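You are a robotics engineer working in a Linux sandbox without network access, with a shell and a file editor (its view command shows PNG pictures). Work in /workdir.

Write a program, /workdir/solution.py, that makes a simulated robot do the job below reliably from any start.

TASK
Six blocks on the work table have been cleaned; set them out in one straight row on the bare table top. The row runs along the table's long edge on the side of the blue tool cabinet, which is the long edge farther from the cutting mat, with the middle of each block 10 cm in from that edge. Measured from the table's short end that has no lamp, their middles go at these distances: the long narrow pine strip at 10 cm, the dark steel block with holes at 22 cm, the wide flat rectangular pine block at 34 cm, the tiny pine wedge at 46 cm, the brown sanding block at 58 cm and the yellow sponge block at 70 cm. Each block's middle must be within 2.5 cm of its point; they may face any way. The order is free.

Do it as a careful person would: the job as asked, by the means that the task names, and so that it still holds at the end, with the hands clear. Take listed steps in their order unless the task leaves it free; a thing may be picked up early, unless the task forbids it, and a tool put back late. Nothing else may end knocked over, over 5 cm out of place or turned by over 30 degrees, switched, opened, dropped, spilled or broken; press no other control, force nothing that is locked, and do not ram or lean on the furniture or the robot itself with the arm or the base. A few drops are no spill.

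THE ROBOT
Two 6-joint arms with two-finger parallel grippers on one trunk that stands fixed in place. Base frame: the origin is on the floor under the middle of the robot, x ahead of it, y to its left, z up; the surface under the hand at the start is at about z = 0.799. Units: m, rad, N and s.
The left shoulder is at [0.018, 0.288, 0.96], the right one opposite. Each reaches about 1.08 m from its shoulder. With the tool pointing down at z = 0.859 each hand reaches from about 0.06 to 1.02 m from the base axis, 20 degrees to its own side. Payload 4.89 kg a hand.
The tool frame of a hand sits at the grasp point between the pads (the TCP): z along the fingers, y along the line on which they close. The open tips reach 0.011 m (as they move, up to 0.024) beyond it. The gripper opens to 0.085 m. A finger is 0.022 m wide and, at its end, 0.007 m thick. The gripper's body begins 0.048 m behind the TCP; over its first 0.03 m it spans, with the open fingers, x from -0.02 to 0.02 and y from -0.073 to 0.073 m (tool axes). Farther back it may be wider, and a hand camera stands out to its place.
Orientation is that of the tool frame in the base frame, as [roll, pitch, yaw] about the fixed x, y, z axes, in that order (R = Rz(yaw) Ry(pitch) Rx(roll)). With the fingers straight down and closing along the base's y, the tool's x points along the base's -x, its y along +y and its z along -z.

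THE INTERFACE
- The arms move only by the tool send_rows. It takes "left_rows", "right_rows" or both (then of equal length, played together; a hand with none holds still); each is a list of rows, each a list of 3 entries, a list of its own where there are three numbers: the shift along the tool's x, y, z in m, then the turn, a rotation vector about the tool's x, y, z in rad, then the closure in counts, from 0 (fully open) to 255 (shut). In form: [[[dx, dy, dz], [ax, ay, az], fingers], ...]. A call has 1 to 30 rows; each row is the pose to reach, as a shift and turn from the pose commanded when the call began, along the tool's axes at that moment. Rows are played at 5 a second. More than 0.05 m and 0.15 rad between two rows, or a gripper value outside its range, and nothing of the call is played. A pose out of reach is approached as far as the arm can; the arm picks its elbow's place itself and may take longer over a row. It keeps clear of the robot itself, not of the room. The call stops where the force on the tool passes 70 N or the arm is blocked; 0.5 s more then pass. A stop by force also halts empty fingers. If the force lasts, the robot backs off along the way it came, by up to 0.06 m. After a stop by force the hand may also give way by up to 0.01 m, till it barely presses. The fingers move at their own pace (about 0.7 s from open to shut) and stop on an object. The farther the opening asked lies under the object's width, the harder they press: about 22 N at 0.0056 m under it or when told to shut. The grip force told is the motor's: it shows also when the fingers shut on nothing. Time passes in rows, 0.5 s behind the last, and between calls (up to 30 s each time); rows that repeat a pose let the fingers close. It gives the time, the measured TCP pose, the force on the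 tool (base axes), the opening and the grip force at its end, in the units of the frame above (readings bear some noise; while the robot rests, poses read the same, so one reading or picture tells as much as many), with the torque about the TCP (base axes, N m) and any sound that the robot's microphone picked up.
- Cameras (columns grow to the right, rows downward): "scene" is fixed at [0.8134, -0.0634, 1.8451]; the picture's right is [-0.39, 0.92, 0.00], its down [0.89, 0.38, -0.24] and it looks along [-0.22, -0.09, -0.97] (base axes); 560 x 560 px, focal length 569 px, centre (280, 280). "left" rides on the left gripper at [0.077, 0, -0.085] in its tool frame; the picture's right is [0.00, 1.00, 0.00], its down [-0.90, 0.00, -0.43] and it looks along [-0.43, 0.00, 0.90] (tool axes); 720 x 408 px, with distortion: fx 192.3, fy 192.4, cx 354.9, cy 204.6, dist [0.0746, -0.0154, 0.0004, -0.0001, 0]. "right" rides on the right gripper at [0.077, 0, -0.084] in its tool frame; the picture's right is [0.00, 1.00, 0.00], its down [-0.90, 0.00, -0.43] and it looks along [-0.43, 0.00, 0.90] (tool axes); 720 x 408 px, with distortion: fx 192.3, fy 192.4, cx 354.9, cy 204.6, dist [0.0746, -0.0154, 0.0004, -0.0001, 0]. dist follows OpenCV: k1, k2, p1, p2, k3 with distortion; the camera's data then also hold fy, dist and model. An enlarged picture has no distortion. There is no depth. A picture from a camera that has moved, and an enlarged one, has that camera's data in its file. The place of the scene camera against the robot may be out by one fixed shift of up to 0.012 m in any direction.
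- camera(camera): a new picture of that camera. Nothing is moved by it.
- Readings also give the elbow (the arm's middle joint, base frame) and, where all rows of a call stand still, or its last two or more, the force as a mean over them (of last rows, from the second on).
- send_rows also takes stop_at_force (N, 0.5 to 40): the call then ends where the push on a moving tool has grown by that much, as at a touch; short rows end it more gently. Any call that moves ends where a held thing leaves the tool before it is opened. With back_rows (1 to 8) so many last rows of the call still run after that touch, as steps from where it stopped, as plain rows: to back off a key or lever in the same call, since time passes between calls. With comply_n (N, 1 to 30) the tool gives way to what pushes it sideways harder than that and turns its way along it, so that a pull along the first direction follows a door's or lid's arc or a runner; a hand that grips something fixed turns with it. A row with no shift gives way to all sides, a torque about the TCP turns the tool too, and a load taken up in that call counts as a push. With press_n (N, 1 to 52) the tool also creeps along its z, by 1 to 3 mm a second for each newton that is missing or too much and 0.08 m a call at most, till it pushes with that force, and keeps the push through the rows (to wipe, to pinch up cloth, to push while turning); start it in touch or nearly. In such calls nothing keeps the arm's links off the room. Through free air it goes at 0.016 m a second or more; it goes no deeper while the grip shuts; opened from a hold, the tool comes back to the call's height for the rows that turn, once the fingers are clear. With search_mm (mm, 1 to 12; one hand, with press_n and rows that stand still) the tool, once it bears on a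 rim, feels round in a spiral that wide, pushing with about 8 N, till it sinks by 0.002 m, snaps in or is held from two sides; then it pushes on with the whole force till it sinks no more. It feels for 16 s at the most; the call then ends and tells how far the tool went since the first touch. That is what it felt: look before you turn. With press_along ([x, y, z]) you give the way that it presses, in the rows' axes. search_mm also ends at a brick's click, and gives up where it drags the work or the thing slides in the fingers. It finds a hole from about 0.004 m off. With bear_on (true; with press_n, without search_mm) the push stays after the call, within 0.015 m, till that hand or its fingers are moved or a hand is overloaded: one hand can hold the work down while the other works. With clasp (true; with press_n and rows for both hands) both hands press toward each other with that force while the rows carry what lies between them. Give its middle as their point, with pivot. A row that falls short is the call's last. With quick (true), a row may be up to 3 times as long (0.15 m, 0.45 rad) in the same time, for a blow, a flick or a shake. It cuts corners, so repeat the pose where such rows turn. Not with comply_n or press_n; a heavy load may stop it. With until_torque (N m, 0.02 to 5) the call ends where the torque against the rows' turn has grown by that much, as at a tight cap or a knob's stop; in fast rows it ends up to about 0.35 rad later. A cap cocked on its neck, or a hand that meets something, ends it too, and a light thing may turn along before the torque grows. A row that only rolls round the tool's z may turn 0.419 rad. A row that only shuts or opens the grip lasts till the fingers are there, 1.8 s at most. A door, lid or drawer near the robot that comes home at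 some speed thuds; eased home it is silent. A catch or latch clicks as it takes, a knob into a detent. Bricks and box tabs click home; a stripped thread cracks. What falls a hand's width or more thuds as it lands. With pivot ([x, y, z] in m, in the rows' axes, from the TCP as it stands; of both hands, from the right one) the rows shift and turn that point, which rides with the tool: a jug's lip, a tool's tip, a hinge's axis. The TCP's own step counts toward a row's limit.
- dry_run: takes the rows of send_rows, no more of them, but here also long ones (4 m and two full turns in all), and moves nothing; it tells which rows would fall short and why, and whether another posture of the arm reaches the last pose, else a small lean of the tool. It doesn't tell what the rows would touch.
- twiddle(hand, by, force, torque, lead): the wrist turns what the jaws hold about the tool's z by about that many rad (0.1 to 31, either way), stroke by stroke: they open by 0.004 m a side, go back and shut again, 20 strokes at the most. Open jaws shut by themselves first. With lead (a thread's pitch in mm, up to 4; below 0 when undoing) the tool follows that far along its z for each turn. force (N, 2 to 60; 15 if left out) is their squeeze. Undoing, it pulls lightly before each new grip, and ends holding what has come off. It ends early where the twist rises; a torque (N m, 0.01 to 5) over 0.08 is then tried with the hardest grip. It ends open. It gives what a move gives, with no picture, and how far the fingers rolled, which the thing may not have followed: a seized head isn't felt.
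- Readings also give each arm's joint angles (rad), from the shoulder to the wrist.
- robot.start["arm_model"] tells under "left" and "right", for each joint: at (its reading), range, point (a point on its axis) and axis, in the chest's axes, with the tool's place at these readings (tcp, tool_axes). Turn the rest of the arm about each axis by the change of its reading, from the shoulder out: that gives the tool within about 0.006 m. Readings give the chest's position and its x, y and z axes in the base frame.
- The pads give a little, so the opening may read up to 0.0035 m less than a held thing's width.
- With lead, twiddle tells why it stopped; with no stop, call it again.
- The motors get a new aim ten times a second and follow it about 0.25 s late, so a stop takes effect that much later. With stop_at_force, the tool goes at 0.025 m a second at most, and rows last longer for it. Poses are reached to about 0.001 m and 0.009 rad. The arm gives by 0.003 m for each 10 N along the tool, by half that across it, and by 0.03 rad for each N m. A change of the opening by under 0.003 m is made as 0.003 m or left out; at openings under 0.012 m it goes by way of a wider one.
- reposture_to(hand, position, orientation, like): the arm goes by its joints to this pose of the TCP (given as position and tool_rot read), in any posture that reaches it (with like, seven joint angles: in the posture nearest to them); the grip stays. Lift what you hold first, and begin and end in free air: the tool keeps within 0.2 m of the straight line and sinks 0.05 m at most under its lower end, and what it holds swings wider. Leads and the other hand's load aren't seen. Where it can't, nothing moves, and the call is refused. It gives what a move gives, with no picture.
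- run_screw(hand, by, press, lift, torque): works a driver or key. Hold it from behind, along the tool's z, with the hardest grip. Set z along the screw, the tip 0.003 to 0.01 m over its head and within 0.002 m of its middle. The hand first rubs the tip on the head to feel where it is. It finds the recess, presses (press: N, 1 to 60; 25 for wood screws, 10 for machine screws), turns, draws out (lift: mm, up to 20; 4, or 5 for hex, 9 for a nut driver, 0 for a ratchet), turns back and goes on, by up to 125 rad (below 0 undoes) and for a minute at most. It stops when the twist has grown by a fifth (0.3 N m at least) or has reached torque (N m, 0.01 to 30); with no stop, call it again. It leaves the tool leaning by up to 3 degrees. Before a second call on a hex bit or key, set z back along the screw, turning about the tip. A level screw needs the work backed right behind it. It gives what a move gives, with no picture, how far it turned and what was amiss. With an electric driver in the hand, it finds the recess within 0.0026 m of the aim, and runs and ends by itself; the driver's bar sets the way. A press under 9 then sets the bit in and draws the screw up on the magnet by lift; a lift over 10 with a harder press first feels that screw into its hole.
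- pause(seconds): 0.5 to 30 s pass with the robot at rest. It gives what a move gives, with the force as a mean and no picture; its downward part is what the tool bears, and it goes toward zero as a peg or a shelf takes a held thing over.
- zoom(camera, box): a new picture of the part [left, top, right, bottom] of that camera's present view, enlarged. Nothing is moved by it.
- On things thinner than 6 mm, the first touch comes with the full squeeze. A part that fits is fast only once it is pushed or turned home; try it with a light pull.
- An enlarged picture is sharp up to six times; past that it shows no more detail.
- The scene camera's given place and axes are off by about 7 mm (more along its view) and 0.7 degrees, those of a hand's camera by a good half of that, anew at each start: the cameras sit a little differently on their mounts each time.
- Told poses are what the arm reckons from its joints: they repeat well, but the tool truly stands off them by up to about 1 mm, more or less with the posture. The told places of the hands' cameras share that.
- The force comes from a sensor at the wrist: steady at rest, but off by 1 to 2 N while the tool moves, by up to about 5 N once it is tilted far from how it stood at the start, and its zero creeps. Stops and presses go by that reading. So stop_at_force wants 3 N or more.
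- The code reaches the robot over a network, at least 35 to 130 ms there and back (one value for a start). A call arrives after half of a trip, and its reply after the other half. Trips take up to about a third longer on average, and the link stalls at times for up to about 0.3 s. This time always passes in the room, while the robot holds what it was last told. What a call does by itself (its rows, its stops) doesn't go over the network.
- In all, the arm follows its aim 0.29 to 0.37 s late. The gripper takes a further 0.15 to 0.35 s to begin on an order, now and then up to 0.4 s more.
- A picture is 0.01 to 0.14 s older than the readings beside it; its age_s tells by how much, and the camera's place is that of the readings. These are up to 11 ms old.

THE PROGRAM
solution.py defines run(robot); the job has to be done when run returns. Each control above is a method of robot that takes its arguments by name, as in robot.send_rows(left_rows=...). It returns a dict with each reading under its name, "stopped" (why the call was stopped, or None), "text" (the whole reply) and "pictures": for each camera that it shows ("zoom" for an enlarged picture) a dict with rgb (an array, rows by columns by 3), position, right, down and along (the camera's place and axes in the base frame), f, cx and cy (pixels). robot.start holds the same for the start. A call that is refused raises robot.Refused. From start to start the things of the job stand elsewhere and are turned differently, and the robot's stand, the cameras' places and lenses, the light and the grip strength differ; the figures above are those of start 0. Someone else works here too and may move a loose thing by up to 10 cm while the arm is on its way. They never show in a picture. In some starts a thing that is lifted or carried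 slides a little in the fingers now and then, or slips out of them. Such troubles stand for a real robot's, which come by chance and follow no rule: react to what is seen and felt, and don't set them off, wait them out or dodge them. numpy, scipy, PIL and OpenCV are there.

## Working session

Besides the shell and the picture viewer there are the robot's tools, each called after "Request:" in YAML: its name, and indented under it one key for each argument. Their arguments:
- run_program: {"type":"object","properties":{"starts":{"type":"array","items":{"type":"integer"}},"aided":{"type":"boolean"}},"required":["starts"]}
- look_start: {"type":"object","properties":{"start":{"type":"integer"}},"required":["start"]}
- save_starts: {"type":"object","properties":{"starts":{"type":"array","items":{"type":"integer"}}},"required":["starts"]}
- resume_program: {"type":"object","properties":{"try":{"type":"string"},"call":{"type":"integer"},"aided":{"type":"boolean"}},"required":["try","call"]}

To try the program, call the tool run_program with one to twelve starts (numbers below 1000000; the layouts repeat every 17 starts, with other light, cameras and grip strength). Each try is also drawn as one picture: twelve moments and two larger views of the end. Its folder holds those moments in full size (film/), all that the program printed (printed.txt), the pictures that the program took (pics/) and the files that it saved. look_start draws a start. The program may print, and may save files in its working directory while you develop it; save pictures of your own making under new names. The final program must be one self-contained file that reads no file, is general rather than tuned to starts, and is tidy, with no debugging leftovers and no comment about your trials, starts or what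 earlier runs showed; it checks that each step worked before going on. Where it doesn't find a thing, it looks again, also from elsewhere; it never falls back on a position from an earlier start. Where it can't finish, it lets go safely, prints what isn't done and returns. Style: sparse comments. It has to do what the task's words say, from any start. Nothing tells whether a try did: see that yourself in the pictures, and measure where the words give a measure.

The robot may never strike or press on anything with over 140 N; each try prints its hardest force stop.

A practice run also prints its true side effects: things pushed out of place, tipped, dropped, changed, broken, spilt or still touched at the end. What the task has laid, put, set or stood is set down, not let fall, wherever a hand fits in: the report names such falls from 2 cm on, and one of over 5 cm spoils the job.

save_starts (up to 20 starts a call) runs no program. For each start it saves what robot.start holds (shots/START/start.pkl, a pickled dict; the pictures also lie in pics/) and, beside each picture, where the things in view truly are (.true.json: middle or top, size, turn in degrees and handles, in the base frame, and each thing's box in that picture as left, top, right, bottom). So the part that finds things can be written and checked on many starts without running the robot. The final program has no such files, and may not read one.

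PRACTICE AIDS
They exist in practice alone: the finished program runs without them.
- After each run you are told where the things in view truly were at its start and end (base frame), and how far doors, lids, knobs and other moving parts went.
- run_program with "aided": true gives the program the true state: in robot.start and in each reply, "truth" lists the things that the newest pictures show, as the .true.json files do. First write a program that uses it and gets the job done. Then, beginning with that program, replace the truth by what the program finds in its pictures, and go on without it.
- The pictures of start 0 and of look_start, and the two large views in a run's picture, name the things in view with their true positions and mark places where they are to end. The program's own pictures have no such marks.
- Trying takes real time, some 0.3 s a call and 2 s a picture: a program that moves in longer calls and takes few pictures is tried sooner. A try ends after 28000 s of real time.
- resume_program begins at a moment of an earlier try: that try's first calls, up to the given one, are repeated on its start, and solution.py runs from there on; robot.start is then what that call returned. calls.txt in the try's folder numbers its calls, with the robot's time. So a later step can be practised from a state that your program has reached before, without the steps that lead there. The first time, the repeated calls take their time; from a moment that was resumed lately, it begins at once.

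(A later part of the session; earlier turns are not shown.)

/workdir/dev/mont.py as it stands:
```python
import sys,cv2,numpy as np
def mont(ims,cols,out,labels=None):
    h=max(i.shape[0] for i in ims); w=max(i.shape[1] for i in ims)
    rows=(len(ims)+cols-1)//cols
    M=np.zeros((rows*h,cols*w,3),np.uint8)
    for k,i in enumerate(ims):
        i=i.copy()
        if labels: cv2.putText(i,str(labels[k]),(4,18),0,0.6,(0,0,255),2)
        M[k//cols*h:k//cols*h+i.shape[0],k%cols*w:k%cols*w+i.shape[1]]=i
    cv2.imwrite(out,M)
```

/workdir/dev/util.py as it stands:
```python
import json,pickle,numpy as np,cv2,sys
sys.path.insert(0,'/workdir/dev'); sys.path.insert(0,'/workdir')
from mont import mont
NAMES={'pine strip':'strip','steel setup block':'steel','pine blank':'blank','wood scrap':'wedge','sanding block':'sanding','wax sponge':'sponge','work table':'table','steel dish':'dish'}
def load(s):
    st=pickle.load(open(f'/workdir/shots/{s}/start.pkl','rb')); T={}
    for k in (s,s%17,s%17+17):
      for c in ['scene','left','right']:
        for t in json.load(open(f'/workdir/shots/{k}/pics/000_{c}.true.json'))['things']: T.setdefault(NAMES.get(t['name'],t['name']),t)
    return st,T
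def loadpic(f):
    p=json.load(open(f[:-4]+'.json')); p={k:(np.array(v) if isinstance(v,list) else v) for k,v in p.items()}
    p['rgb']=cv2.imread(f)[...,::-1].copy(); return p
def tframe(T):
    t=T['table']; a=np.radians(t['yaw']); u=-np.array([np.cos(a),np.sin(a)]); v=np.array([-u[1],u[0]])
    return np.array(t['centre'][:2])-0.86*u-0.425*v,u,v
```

View /workdir/dev/a.png

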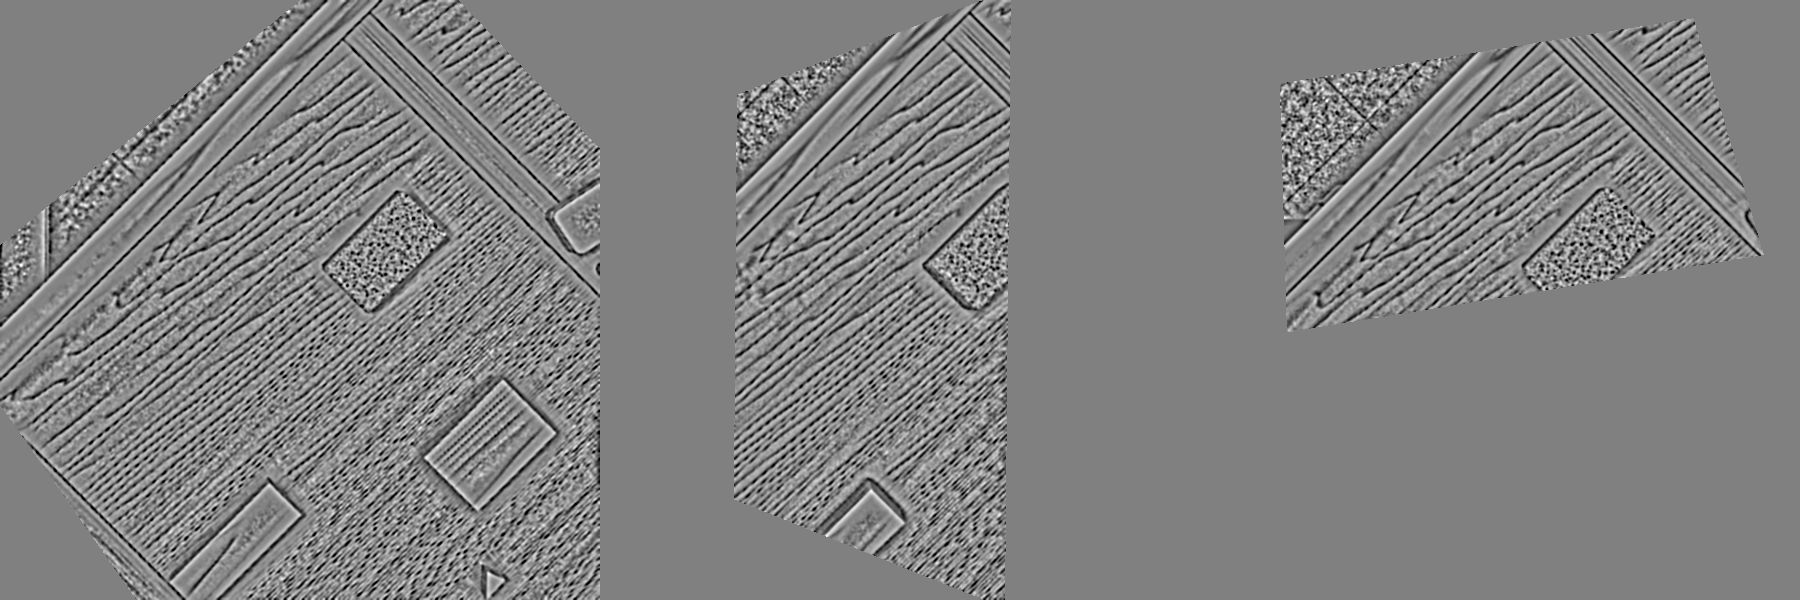

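```bash
cd /workdir; cat > dev/p_geom.py <<'E'
"""Set six blocks out in a row along the work table's edge."""
from dataclasses import dataclass, replace
from itertools import product

import cv2
import numpy as np
from scipy.optimize import least_squares
from scipy.spatial.transform import Rotation

NOMINAL_TOP = 0.799
TABLE_LENGTH, TABLE_WIDTH = 1.72, 0.85
ROW_INSET = 0.10
ROW = {"strip": 0.10, "steel": 0.22, "blank": 0.34, "wedge": 0.46, "sanding": 0.58, "sponge": 0.70}
HANDS = ("left", "right")
FULL_OPENING = 0.085
UP = np.array([0.0, 0.0, 1.0])


def wrap(angle):
    return (angle + np.pi) % (2 * np.pi) - np.pi


def turn2(angle):
    c, s = np.cos(angle), np.sin(angle)
    return np.array([[c, -s], [s, c]])


def lift(xy, z):
    xy = np.asarray(xy, float)
    return np.concatenate([xy, np.full(xy.shape[:-1] + (1,), z)], axis=-1)


def rectangle(length, width):
    return np.array([[-1, -1], [1, -1], [1, 1], [-1, 1]]) * [length / 2, width / 2]


def normals(outline):
    sides = np.roll(outline, -1, axis=0) - outline
    return sides[:, ::-1] * [1, -1] / np.linalg.norm(sides, axis=1, keepdims=True)


def outside(outline, xy):
    """Signed distance of points from a convex, anticlockwise outline."""
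    n = normals(outline)
    return (xy @ n.T - (n * outline).sum(1)).max(-1)


@dataclass(frozen=True, eq=False)
class Body:
    """An upright convex prism on the table; heights count from the table top."""
    name: str
    shape: np.ndarray
    height: float
    xy: np.ndarray = (0.0, 0.0)
    yaw: float = 0.0

    @property
    def outline(self):
        return self.shape @ turn2(self.yaw).T + self.xy

    def at(self, xy, yaw):
        return replace(self, xy=np.array(xy, float), yaw=float(yaw))

    def underside(self):
        corners = self.outline
        steps = np.linspace(0, 1, 10, endpoint=False)[:, None, None]
        rim = (corners + steps * (np.roll(corners, -1, axis=0) - corners)).reshape(-1, 2)
        return lift(np.concatenate([self.xy + k * (rim - self.xy) for k in (1, 0.6, 0.2)]), 0.0)


TRIANGLE = np.array([[-0.0145, -0.0095], [0.0145, -0.0095], [0.0053, 0.0095]])
MODELS = {
    "sponge": [Body("sponge", rectangle(0.064, 0.046), 0.027)],
    "sanding": [Body("sanding", rectangle(0.110, 0.062), 0.030)],
    "blank": [Body("blank", rectangle(0.110, 0.075), 0.019)],
    "strip": [Body("strip", rectangle(0.140, 0.045), 0.019)],
    "steel": [Body("steel", rectangle(0.076, 0.0254), 0.051), Body("steel", rectangle(0.076, 0.051), 0.0254),
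              Body("steel", rectangle(0.051, 0.0254), 0.076)],
    "wedge": [Body("wedge", TRIANGLE, 0.019)],
}


def clearance(points, obstacles):
    gaps = [np.maximum(outside(o.outline, points[:, :2]), points[:, 2] - o.height).min() for o in obstacles]
    return min(gaps, default=1.0)


@dataclass(frozen=True)
class Table:
    """The corner where the row starts, and the heading of the row's edge."""
    corner: np.ndarray
    yaw: float

    def place(self, uv):
        return self.corner + np.asarray(uv) @ turn2(self.yaw).T

    def local(self, xy):
        return (xy - self.corner) @ turn2(self.yaw)

    def goal(self, name):
        return self.place([ROW[name], ROW_INSET])

    def inset(self, xy):
        uv = self.local(xy)
        return np.minimum(uv, [TABLE_LENGTH, TABLE_WIDTH] - uv).min(-1)


E
cat > dev/p_arm.py <<'E'
# ---------------------------------------------------------------- arms

@dataclass(frozen=True, eq=False)
class Pose:
    """Tool pose: fingers down, turned by yaw, then tilted about the closing line."""
    p: np.ndarray
    yaw: float = 0.0
    tilt: float = 0.0

    @property
    def axes(self):
        c, s, ct, st = np.cos(self.yaw), np.sin(self.yaw), np.cos(self.tilt), np.sin(self.tilt)
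        return np.array([[-c * ct, -s, -c * st], [-s * ct, c, -s * st], [st, 0.0, -ct]])

    def raised(self, dz):
        return replace(self, p=self.p + dz * UP)

    def toward(self, other, k):
        return Pose(self.p + k * (other.p - self.p), self.yaw + k * (other.yaw - self.yaw),
                    self.tilt + k * (other.tilt - self.tilt))


def tip_reach(opening):
    """How far the finger tips, which swing on an arc, stand beyond the TCP."""
    return np.sqrt(0.05715 ** 2 - (opening / 2 - 0.0059) ** 2) - 0.0328


def gripper_points(pose, opening):
    """Points on the hand's hull, in the base frame."""
    tip = tip_reach(opening)
    fingers = [[x, side * (opening / 2 + k * thick), tip - back]
               for back, thick in ((0, 0.007), (0.012, 0.008), (0.024, 0.012), (0.038, 0.020), (0.055, 0.032))
               for x in (-0.011, 0, 0.011) for side in (-1, 1) for k in (0, 1)]
    palm = [[x, y, -0.048] for x in (-0.02, 0.02) for y in np.linspace(-0.073, 0.073, 9)]
    wrist = [[x, y, -0.078] for x in (-0.042, 0.042) for y in (-0.04, -0.02, 0, 0.02, 0.04)]
    camera = [[x, y, -0.062] for x in (0.055, 0.08, 0.105) for y in (-0.025, 0, 0.025)]
    return pose.p + np.array(fingers + palm + wrist + camera) @ pose.axes.T


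class Arm:
    MAX_STRETCH, MIN_STRETCH, MAX_ROLL = 0.808, 0.17, 2.9

    def __init__(self, rig, hand):
        self.rig, self.hand = rig, hand
        self.side = 1 if hand == "left" else -1
        self.opening = FULL_OPENING
        self.home = Pose(np.array([0.40, 0.52 * self.side, 1.08]))
        model = rig.reading["arm_model"][hand]
        points, axes = np.array(model["point"]), np.array(model["axis"])
        self.base = points[0] + rig.reading["chest position"]
        self.offset = (points[5] - points[0]) @ axes[1]
        self.link = np.linalg.norm(np.cross(points[5] - points[4], axes[5]) - np.cross(points[5] - points[4], axes[5])) + \
            np.linalg.norm(np.cross(points[6] - points[4], axes[4]) - np.cross(points[6] - points[4], axes[4])) + 0.1
        self.hand_length = np.linalg.norm(np.cross(np.array(model["tcp"]) - points[5], axes[5]))

    def read(self, key):
        return self.rig.reading[f"{self.hand}_{key}"]

    def posture(self, pose):
        """Heading of the arm's plane, distance from shoulder to wrist, and roll of the last joint."""
        axes = pose.axes
        centre = pose.p - self.hand_length * axes[:, 2] - self.base
        radius = max(np.hypot(centre[0], centre[1]), abs(self.offset))
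        heading = np.arctan2(centre[1], centre[0]) - np.arcsin(self.offset / radius)
        across = np.array([-np.sin(heading), np.cos(heading), 0.0])
        ahead = np.cross(axes[:, 2], across)
        ahead /= np.linalg.norm(ahead)
        stretch = np.linalg.norm(centre - self.offset * across - self.link * ahead)
        return heading, stretch, np.arctan2(ahead @ axes[:, 1], -ahead @ axes[:, 0])

    def unwound(self, pose):
        """The same pose with the yaw that lies within the last joint's range."""
        heading = self.posture(pose)[0]
        return replace(pose, yaw=heading + wrap(pose.yaw - heading))

    def reaches(self, pose):
        heading, stretch, roll = self.posture(pose)
        return (self.MIN_STRETCH < stretch < self.MAX_STRETCH and abs(roll) < self.MAX_ROLL
                and abs(pose.yaw - heading) < self.MAX_ROLL)

    def frame(self):
        return np.array(self.read("position")), Rotation.from_euler("xyz", self.read("tool_rot")).as_matrix()

    def pose(self):
        p, axes = self.frame()
        return self.unwound(Pose(p, np.arctan2(-axes[0, 1], axes[1, 1]), np.arctan2(axes[2, 0], -axes[2, 2])))

    def rows(self, poses):
        p, axes = self.frame()
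        counts = int(np.clip(round((FULL_OPENING - self.opening) * 3000), 0, 255))
        return {f"{self.hand}_rows": [[((q.p - p) @ axes).tolist(),
                                      Rotation.from_matrix(axes.T @ q.axes).as_rotvec().tolist(), counts]
                                     for q in poses]}

    def move(self, *waypoints, step=0.04, **options):
        """Go through the waypoints with a gentle start and end. True if the last one is reached."""
        path = [self.pose(), *waypoints]
        spans = [max(np.linalg.norm(b.p - a.p) / step, np.hypot(b.yaw - a.yaw, b.tilt - a.tilt) / 0.13, 1e-3)
                 for a, b in zip(path, path[1:])]
        poses = []
        for a, b, span in zip(path, path[1:], spans):
            pace = np.convolve(np.ones(int(np.ceil(span))), [0.25, 0.5, 0.25])
            poses += [a.toward(b, k) for k in np.cumsum(pace) / pace.sum()]
        for part in np.array_split(np.array(poses), -(-len(poses) // 20)):
            if self.rig.call("send_rows", **self.rows(part), **options)["stopped"]:
                return False
        return np.linalg.norm(self.frame()[0] - path[-1].p) < 0.008

    def grip(self, opening):
        self.opening = min(opening, FULL_OPENING)
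        here = self.pose()
        rows = self.rows([here])
        rows[f"{self.hand}_rows"][0][:2] = [[0.0] * 3] * 2
        self.rig.call("send_rows", **rows)


E
cat > dev/p_plan.py <<'E'
# ---------------------------------------------------------------- planning

HOVER = 0.085
TILTS = (0.0, 0.15, -0.15, 0.3, -0.3, 0.45, -0.45, 0.6, 0.75)


@dataclass(frozen=True, eq=False)
class Plan:
    cost: float
    arm: Arm
    block: Body
    width: float
    opening: float
    pick: Pose
    placed: Body = None
    place: Pose = None


def grips(block):
    """Ways to close the jaws on a block: middle between the pads, tool yaw, width and a cost."""
    corners = block.outline
    ways = []
    for n, a, b in zip(normals(corners), corners, np.roll(corners, -1, axis=0)):
        depth = (a - corners) @ n
        width, length = depth.max(), np.linalg.norm(b - a)
        if width > FULL_OPENING - 0.008:
            continue
        middle = corners[depth > width - 0.001].mean(0) + n * width / 2
        yaw = np.arctan2(-n[0], n[1])
        ways.append((middle, yaw, width, width / length))
        if len(corners) == 3:
            ways.append((middle, yaw + np.pi, width, width / length))
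        elif length > 0.10:
            ways += [(middle + slide * (b - a) / length, yaw, width, width / length + 70 * abs(slide))
                     for slide in (-0.028, -0.014, 0.014, 0.028)]
    return ways


def crowding(gap):
    return 6 * max(0.0, 1 - gap / 0.015) ** 2


def straining(arm, pose):
    _, stretch, roll = arm.posture(pose)
    return 12 * max(0.0, stretch - 0.76) + 10 * max(0.0, 0.28 - stretch) + 0.1 * abs(roll)


class Planner:
    def __init__(self, arms, table, top):
        self.arms, self.table, self.top = arms, table, top

    def hand_gap(self, pose, opening, obstacles):
        points = gripper_points(pose, opening) - self.top * UP
        return clearance(points, obstacles) if points[-37:, 2].min() > 0.012 else -1.0

    def picks(self, block, obstacles, arms):
        near = [o for o in obstacles if outside(o.outline, block.xy) < 0.22]
        tip_heights = {max(0.004, block.height - 0.036), max(0.004, block.height - 0.024)}
        for (middle, yaw, width, cost), tip_height, tilt, arm in product(grips(block), tip_heights, TILTS, arms):
            tip = tip_reach(width - 0.003)
            pad = tip - min(block.height - tip_height, 0.036) / 2
            z = self.top + tip_height + tip * np.cos(tilt) + 0.011 * abs(np.sin(tilt))
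            xy = middle + pad * np.sin(tilt) * np.array([np.cos(yaw), np.sin(yaw)])
            pose = arm.unwound(Pose(lift(xy, z), yaw, tilt))
            if not (arm.reaches(pose) and arm.reaches(pose.raised(HOVER))):
                continue
            openings = [min(width + spare, FULL_OPENING) for spare in (0.024, 0.016, 0.010, 0.007)]
            gap, opening = max((min(self.hand_gap(pose, o, near), 1.5 * (o - width)), o) for o in openings)
            if gap > 0.001:
                yield Plan(cost + 4 * abs(tilt) + 20 * tip_height + crowding(gap) + straining(arm, pose),
                           arm, block, width, opening, pose)

    def best(self, block, spots, obstacles, arms=None):
        """The cheapest way to bring a block to one of the spots, given as (xy, cost), or None."""
        targets = []
        for (xy, cost), quarter in product(spots, range(4)):
            placed = block.at(xy, self.table.yaw + quarter * np.pi / 2)
            near = [o for o in obstacles if outside(o.outline, xy) < 0.22]
            gap = clearance(placed.underside(), near)
            if gap > 0.005:
                targets.append((placed, near, cost + crowding(gap - 0.005) + 0.5 * (quarter % 2 == 0)))
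        best = None
        for pick in sorted(self.picks(block, obstacles, arms or self.arms), key=lambda plan: plan.cost):
            for placed, near, cost in targets:
                if best and pick.cost + cost >= best.cost:
                    continue
                turn = placed.yaw - block.yaw
                xy = placed.xy + turn2(turn) @ (pick.pick.p[:2] - block.xy)
                pose = pick.arm.unwound(Pose(lift(xy, pick.pick.p[2]), pick.pick.yaw + turn, pick.pick.tilt))
                if not all(pick.arm.reaches(q) and pick.arm.reaches(q.raised(HOVER))
                           for q in (pose, pick.pick.toward(pose, 0.5))):
                    continue
                gap = self.hand_gap(pose, min(pick.width + 0.014, FULL_OPENING), near)
                cost += pick.cost + crowding(gap) + straining(pick.arm, pose) + 0.2 * abs(pose.yaw - pick.pick.yaw)
                if gap > 0.003 and (best is None or cost < best.cost):
                    best = replace(pick, cost=cost, placed=placed, place=pose)
        return best

    def route(self, plan, obstacles):
        """Waypoints that carry the block round the other things, or else over them."""
        start, end = plan.pick, plan.place
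        held = (plan.block.underside() + self.top * UP - start.p) @ start.axes
        way = end.p - start.p
        aside = np.cross(UP, way) / max(np.linalg.norm(way), 1e-6)
        for height, detour in product((0.035, 0.048, 0.07, 0.095), (0, 0.05, -0.05, 0.1, -0.1, 0.16, -0.16)):
            via = start.toward(end, 0.5)
            path = [q.raised(height) for q in (start, replace(via, p=via.p + detour * aside), end)]
            poses = [a.toward(b, k) for a, b in zip(path, path[1:]) for k in np.linspace(0, 1, 16)]
            points = np.concatenate([np.vstack([q.p + held @ q.axes.T, gripper_points(q, plan.width)]) for q in poses])
            if (all(plan.arm.reaches(q) for q in poses) and self.table.inset(path[1].p[:2]) > 0.05
                    and clearance(points - self.top * UP, obstacles) > 0.012):
                return path if detour else path[::2]
        return [start.raised(0.095), end.raised(0.095)]


E
cat > dev/p_aided.py <<'E'
import pickle
NAMES={'pine strip':'strip','steel setup block':'steel','pine blank':'blank','wood scrap':'wedge','sanding block':'sanding','wax sponge':'sponge','work table':'table','steel dish':'dish'}
class Rig:
    def __init__(s,robot):
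        s.robot=robot; s.reading=dict(robot.start); s.T={}; s.log=[]; s.note(robot.start)
    def note(s,r):
        for t in r.get('truth',[]): s.T[NAMES.get(t['name'],t['name'])]=t
    def call(s,name,**kw):
        r=getattr(s.robot,name)(**kw); s.reading.update(r); s.note(r)
        if r['stopped']: print('  STOP',r['time_s'],r['stopped'])
        ex=[l for l in r['text'].split('\n') if not l.startswith(('left_','right_','chest','time_s','left joints','right joints','taken'))]
        if ex and name=='send_rows': print('  TEXT',ex)
        return r
    def snap(s,cam,tag,box=None):
        r=s.call('zoom',camera=cam,box=box) if box else s.call('camera',camera=cam)
        s.log.append((cam,tag,r['pictures']['zoom' if box else cam],{k:v for k,v in s.reading.items() if k not in('pictures','truth')},dict(s.T)))
    def blocks(s):
        out={}
        for n in ROW:
            t=s.T[n]
            if n=='sponge':
                c=np.array(t['corners'])[:,:2]; d=max([c[1]-c[0],c[2]-c[1]],key=np.linalg.norm); yaw=np.arctan2(d[1],d[0])
            else: yaw=np.radians(t['yaw'])
            out[n]=MODELS[n][0].at(t['centre'][:2],yaw)
        return out
def run(robot):
    rig=Rig(robot); arms=[Arm(rig,h) for h in HANDS]
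    for a in arms: a.move(a.home)
    t=rig.T['table']; yaw=wrap(np.radians(t['yaw'])+np.pi)
    table=Table(np.array(t['centre'][:2])-turn2(yaw)@[0.86,0.425],yaw)
    pl=Planner(arms,table,0.799)
    dish=Body('dish',0.055*np.array([[np.cos(a),np.sin(a)] for a in np.arange(12)*np.pi/6]),0.02,table.place([0.48,0.55]))
    rig.snap('scene','cal',[140,140,420,420])
    for a in arms:
        for uv,z,yaw,tilt in [([.3,.25],1.0,0,0),([.32,.22],.95,1.4,.3),([.3,.3],.95,0,-.3),([.32,.28],.98,-1.4,0)]:
            a.move(Pose(lift(table.place(uv),z),yaw,tilt)); rig.snap(a.hand,'cal',[170,20,540,230])
        a.move(a.home)
    for it in range(12):
        rig.snap('scene','survey'); B=rig.blocks()
        todo=[n for n in ROW if np.linalg.norm(B[n].xy-table.goal(n))>0.012]
        if not todo: break
        obs=lambda n:[b for k,b in B.items() if k!=n]+[dish]
        plans=[p for n in todo if (p:=pl.best(B[n],[(table.goal(n),0)],obs(n)))]
        if not plans: print('no plan',todo); break
        p=min(plans,key=lambda p:p.cost); a=p.arm; n=p.block.name
        print(rig.reading['time_s'],n,a.hand,'cost %.1f w %.3f o %.3f yaw %.2f->%.2f tilt %.2f'%(p.cost,p.width,p.opening,p.pick.yaw,p.place.yaw,p.pick.tilt))
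        a.opening=FULL_OPENING
        a.move(p.pick.raised(HOVER)); rig.snap(a.hand,'hover '+n); rig.snap(a.hand,'hoverzoom '+n,[175,60,535,264])
        B=rig.blocks()
        if np.linalg.norm(B[n].xy-p.block.xy)>0.002:
            print('  MOVED',n,B[n].xy-p.block.xy,B[n].yaw-p.block.yaw); a.move(a.pose().raised(0.05),a.home); continue
        a.grip(p.opening)
        ok=a.move(p.pick,stop_at_force=6); rig.snap(a.hand,'down '+n)
        B=rig.blocks()
        if np.linalg.norm(B[n].xy-p.block.xy)>0.002 or not ok:
            print('  MOVED2',ok,n,B[n].xy-p.block.xy,B[n].yaw-p.block.yaw); a.move(a.pose().raised(0.1),a.home); continue
        a.grip(p.width-0.011); print('  grip',a.read('opening'),a.read('grasp_force'),a.read('contact_force'),np.round(a.frame()[0]-p.pick.p,4))
        way=pl.route(p,obs(n)); print('  route',len(way),round(way[0].p[2]-p.pick.p[2],3))
        ok=a.move(way[0],step=0.015); print('  lifted',ok,a.read('opening'),a.read('grasp_force'),a.read('contact_force'))
        if ok:
            ok=a.move(*way[1:],step=0.03); rig.snap(a.hand,'carry '+n); print('  carried',ok,a.read('opening'),a.read('grasp_force'),rig.T[n].get('foot_top_z'),rig.T[n].get('tilt'))
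        if ok:
            ok=a.move(p.place.raised(-0.002),stop_at_force=4,step=0.004); print('  lowered',ok,np.round(a.frame()[0]-p.place.p,4),a.read('contact_force'))
        a.grip(p.width+0.014)
        a.move(a.pose().raised(HOVER),step=0.025); rig.snap(a.hand,'after '+n)
        print('  err',np.round(rig.blocks()[n].xy-table.goal(n),4),rig.T[n].get('tilt'))
        a.opening=FULL_OPENING; a.move(a.home)
    pickle.dump(rig.log,open('log.pkl','wb'))
E
cat dev/p_geom.py dev/p_arm.py dev/p_plan.py dev/p_aided.py > solution.py
python3 - <<'E'
import sys,time; sys.path.insert(0,'dev')
from util import *
from solution import *
class R: pass
for s in range(17):
    st,T=load(s); r=R(); r.start=st; rig=Rig(r); rig.T=T; arms=[Arm(rig,h) for h in HANDS]
    if s<2:
        for a in arms: print(a.offset,a.link,a.hand_length,a.posture(a.pose()),a.read('joint angles'))
    o,u,v=tframe(T); table=Table(o,np.arctan2(u[1],u[0])); pl=Planner(arms,table,0.799); B=rig.blocks(); t=time.time(); out=[]
    for n in ROW:
        p=pl.best(B[n],[(table.goal(n),0)],[b for k,b in B.items() if k!=n])
        out.append(f'{n} '+(f'{p.arm.hand[0]} {p.cost:.1f} t{p.pick.tilt}' if p else '-'))
    print(s,out,round(time.time()-t,1))
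E
```

```text
-0.13399434 0.1 0.242017553691124 (np.float64(-0.3078648722881471), np.float64(0.557682192615435), np.float64(-0.3072722186983538)) [0.307, 0.171, 0.0, 1.641, 1.812, 1.571, 0.307]
0.13402583999999998 0.1 0.2420269251748055 (np.float64(-0.04389787444921464), np.float64(0.5498069999410259), np.float64(-0.04549052803900766)) [-0.044, -0.058, 0.0, 1.667, 1.609, 1.569, -0.045]
0 ['strip r 0.9 t0.0', 'steel r 1.1 t0.0', 'blank r 1.2 t0.0', 'wedge l 1.2 t0.0', 'sanding r 1.1 t0.0', 'sponge r 1.4 t0.0'] 0.8
-0.13400311999999998 0.1 0.24203657679344004 (np.float64(-0.22034903686938273), np.float64(0.5318216092501709), np.float64(-0.22094169045917586)) [0.22, 0.075, 0.0, 1.724, 1.801, 1.571, 0.22]
0.13402878000000001 0.1 0.2420292034450967 (np.float64(-0.0602222011099926), np.float64(0.6110743450242377), np.float64(-0.06062954752019944)) [-0.061, 0.187, 0.0, 1.452, 1.639, 1.571, -0.061]
1 ['strip r 0.9 t0.0', 'steel l 1.2 t0.0', 'blank r 1.3 t0.0', 'wedge l 1.1 t0.0', 'sanding r 1.1 t0.0', 'sponge r 2.0 t-0.15'] 0.8
2 ['strip l 1.9 t0.15', 'steel l 1.3 t0.0', 'blank r 1.2 t0.0', 'wedge l 0.9 t0.0', 'sanding l 1.1 t0.0', 'sponge l 1.1 t0.0'] 0.9
3 ['strip r 0.9 t0.0', 'steel l 1.2 t0.0', 'blank r 1.2 t0.0', 'wedge l 1.2 t0.0', 'sanding r 1.1 t0.0', 'sponge r 1.0 t0.0'] 0.6
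4 ['strip r 0.9 t0.0', 'steel r 1.8 t0.0', 'blank r 3.3 t0.0', 'wedge l 2.0 t-0.15', 'sanding r 1.7 t0.0', 'sponge r 1.1 t0.0'] 0.8
5 ['strip l 0.9 t0.0', 'steel l 1.3 t0.0', 'blank r 1.3 t0.0', 'wedge r 1.1 t0.0', 'sanding l 2.1 t-0.15', 'sponge r 1.3 t0.0'] 0.6
6 ['strip r 0.9 t0.0', 'steel l 1.9 t0.0', 'blank l 10.0 t0.75', 'wedge l 1.1 t0.0', 'sanding r 1.1 t0.0', 'sponge r 0.9 t0.0'] 0.6
7 ['strip r 0.9 t0.0', 'steel l 1.1 t0.0', 'blank r 1.2 t0.0', 'wedge r 0.9 t0.0', 'sanding -', 'sponge r 2.4 t-0.3'] 0.6
8 ['strip r 0.9 t0.0', 'steel l 1.2 t0.0', 'blank l 1.3 t0.0', 'wedge l 1.1 t0.0', 'sanding r 1.1 t0.0', 'sponge r 1.5 t0.0'] 0.7
9 ['strip l 0.9 t0.0', 'steel l 1.1 t0.0', 'blank r 1.2 t0.0', 'wedge -', 'sanding r 3.3 t-0.45', 'sponge r 1.3 t0.0'] 0.5
10 ['strip l 0.9 t0.0', 'steel l 1.1 t0.0', 'blank r 1.2 t0.0', 'wedge l 1.0 t0.0', 'sanding r 1.1 t0.0', 'sponge r 2.0 t-0.15'] 0.7
11 ['strip r 0.9 t0.0', 'steel l 1.1 t0.0', 'blank r 1.2 t0.0', 'wedge -', 'sanding r 1.2 t0.0', 'sponge r 1.8 t-0.15'] 0.6
12 ['strip l 0.9 t0.0', 'steel l 1.2 t0.0', 'blank r 1.2 t0.0', 'wedge l 1.0 t0.0', 'sanding r 1.5 t0.0', 'sponge r 2.0 t-0.15'] 0.7
13 ['strip r 0.9 t0.0', 'steel l 1.1 t0.0', 'blank r 1.2 t0.0', 'wedge -', 'sanding r 1.2 t0.0', 'sponge r 1.6 t-0.15'] 0.8
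14 ['strip r 0.9 t0.0', 'steel r 1.1 t0.0', 'blank r 1.2 t0.0', 'wedge -', 'sanding r 1.1 t0.0', 'sponge r 1.0 t0.0'] 0.7
15 ['strip r 2.8 t0.0', 'steel l 1.8 t0.0', 'blank r 1.2 t0.0', 'wedge -', 'sanding r 1.1 t0.0', 'sponge r 2.0 t0.0'] 0.7
16 ['strip r 0.9 t0.0', 'steel r 1.1 t0.0', 'blank r 1.2 t0.0', 'wedge -', 'sanding r 1.1 t0.0', 'sponge r 2.4 t-0.15'] 0.6
```

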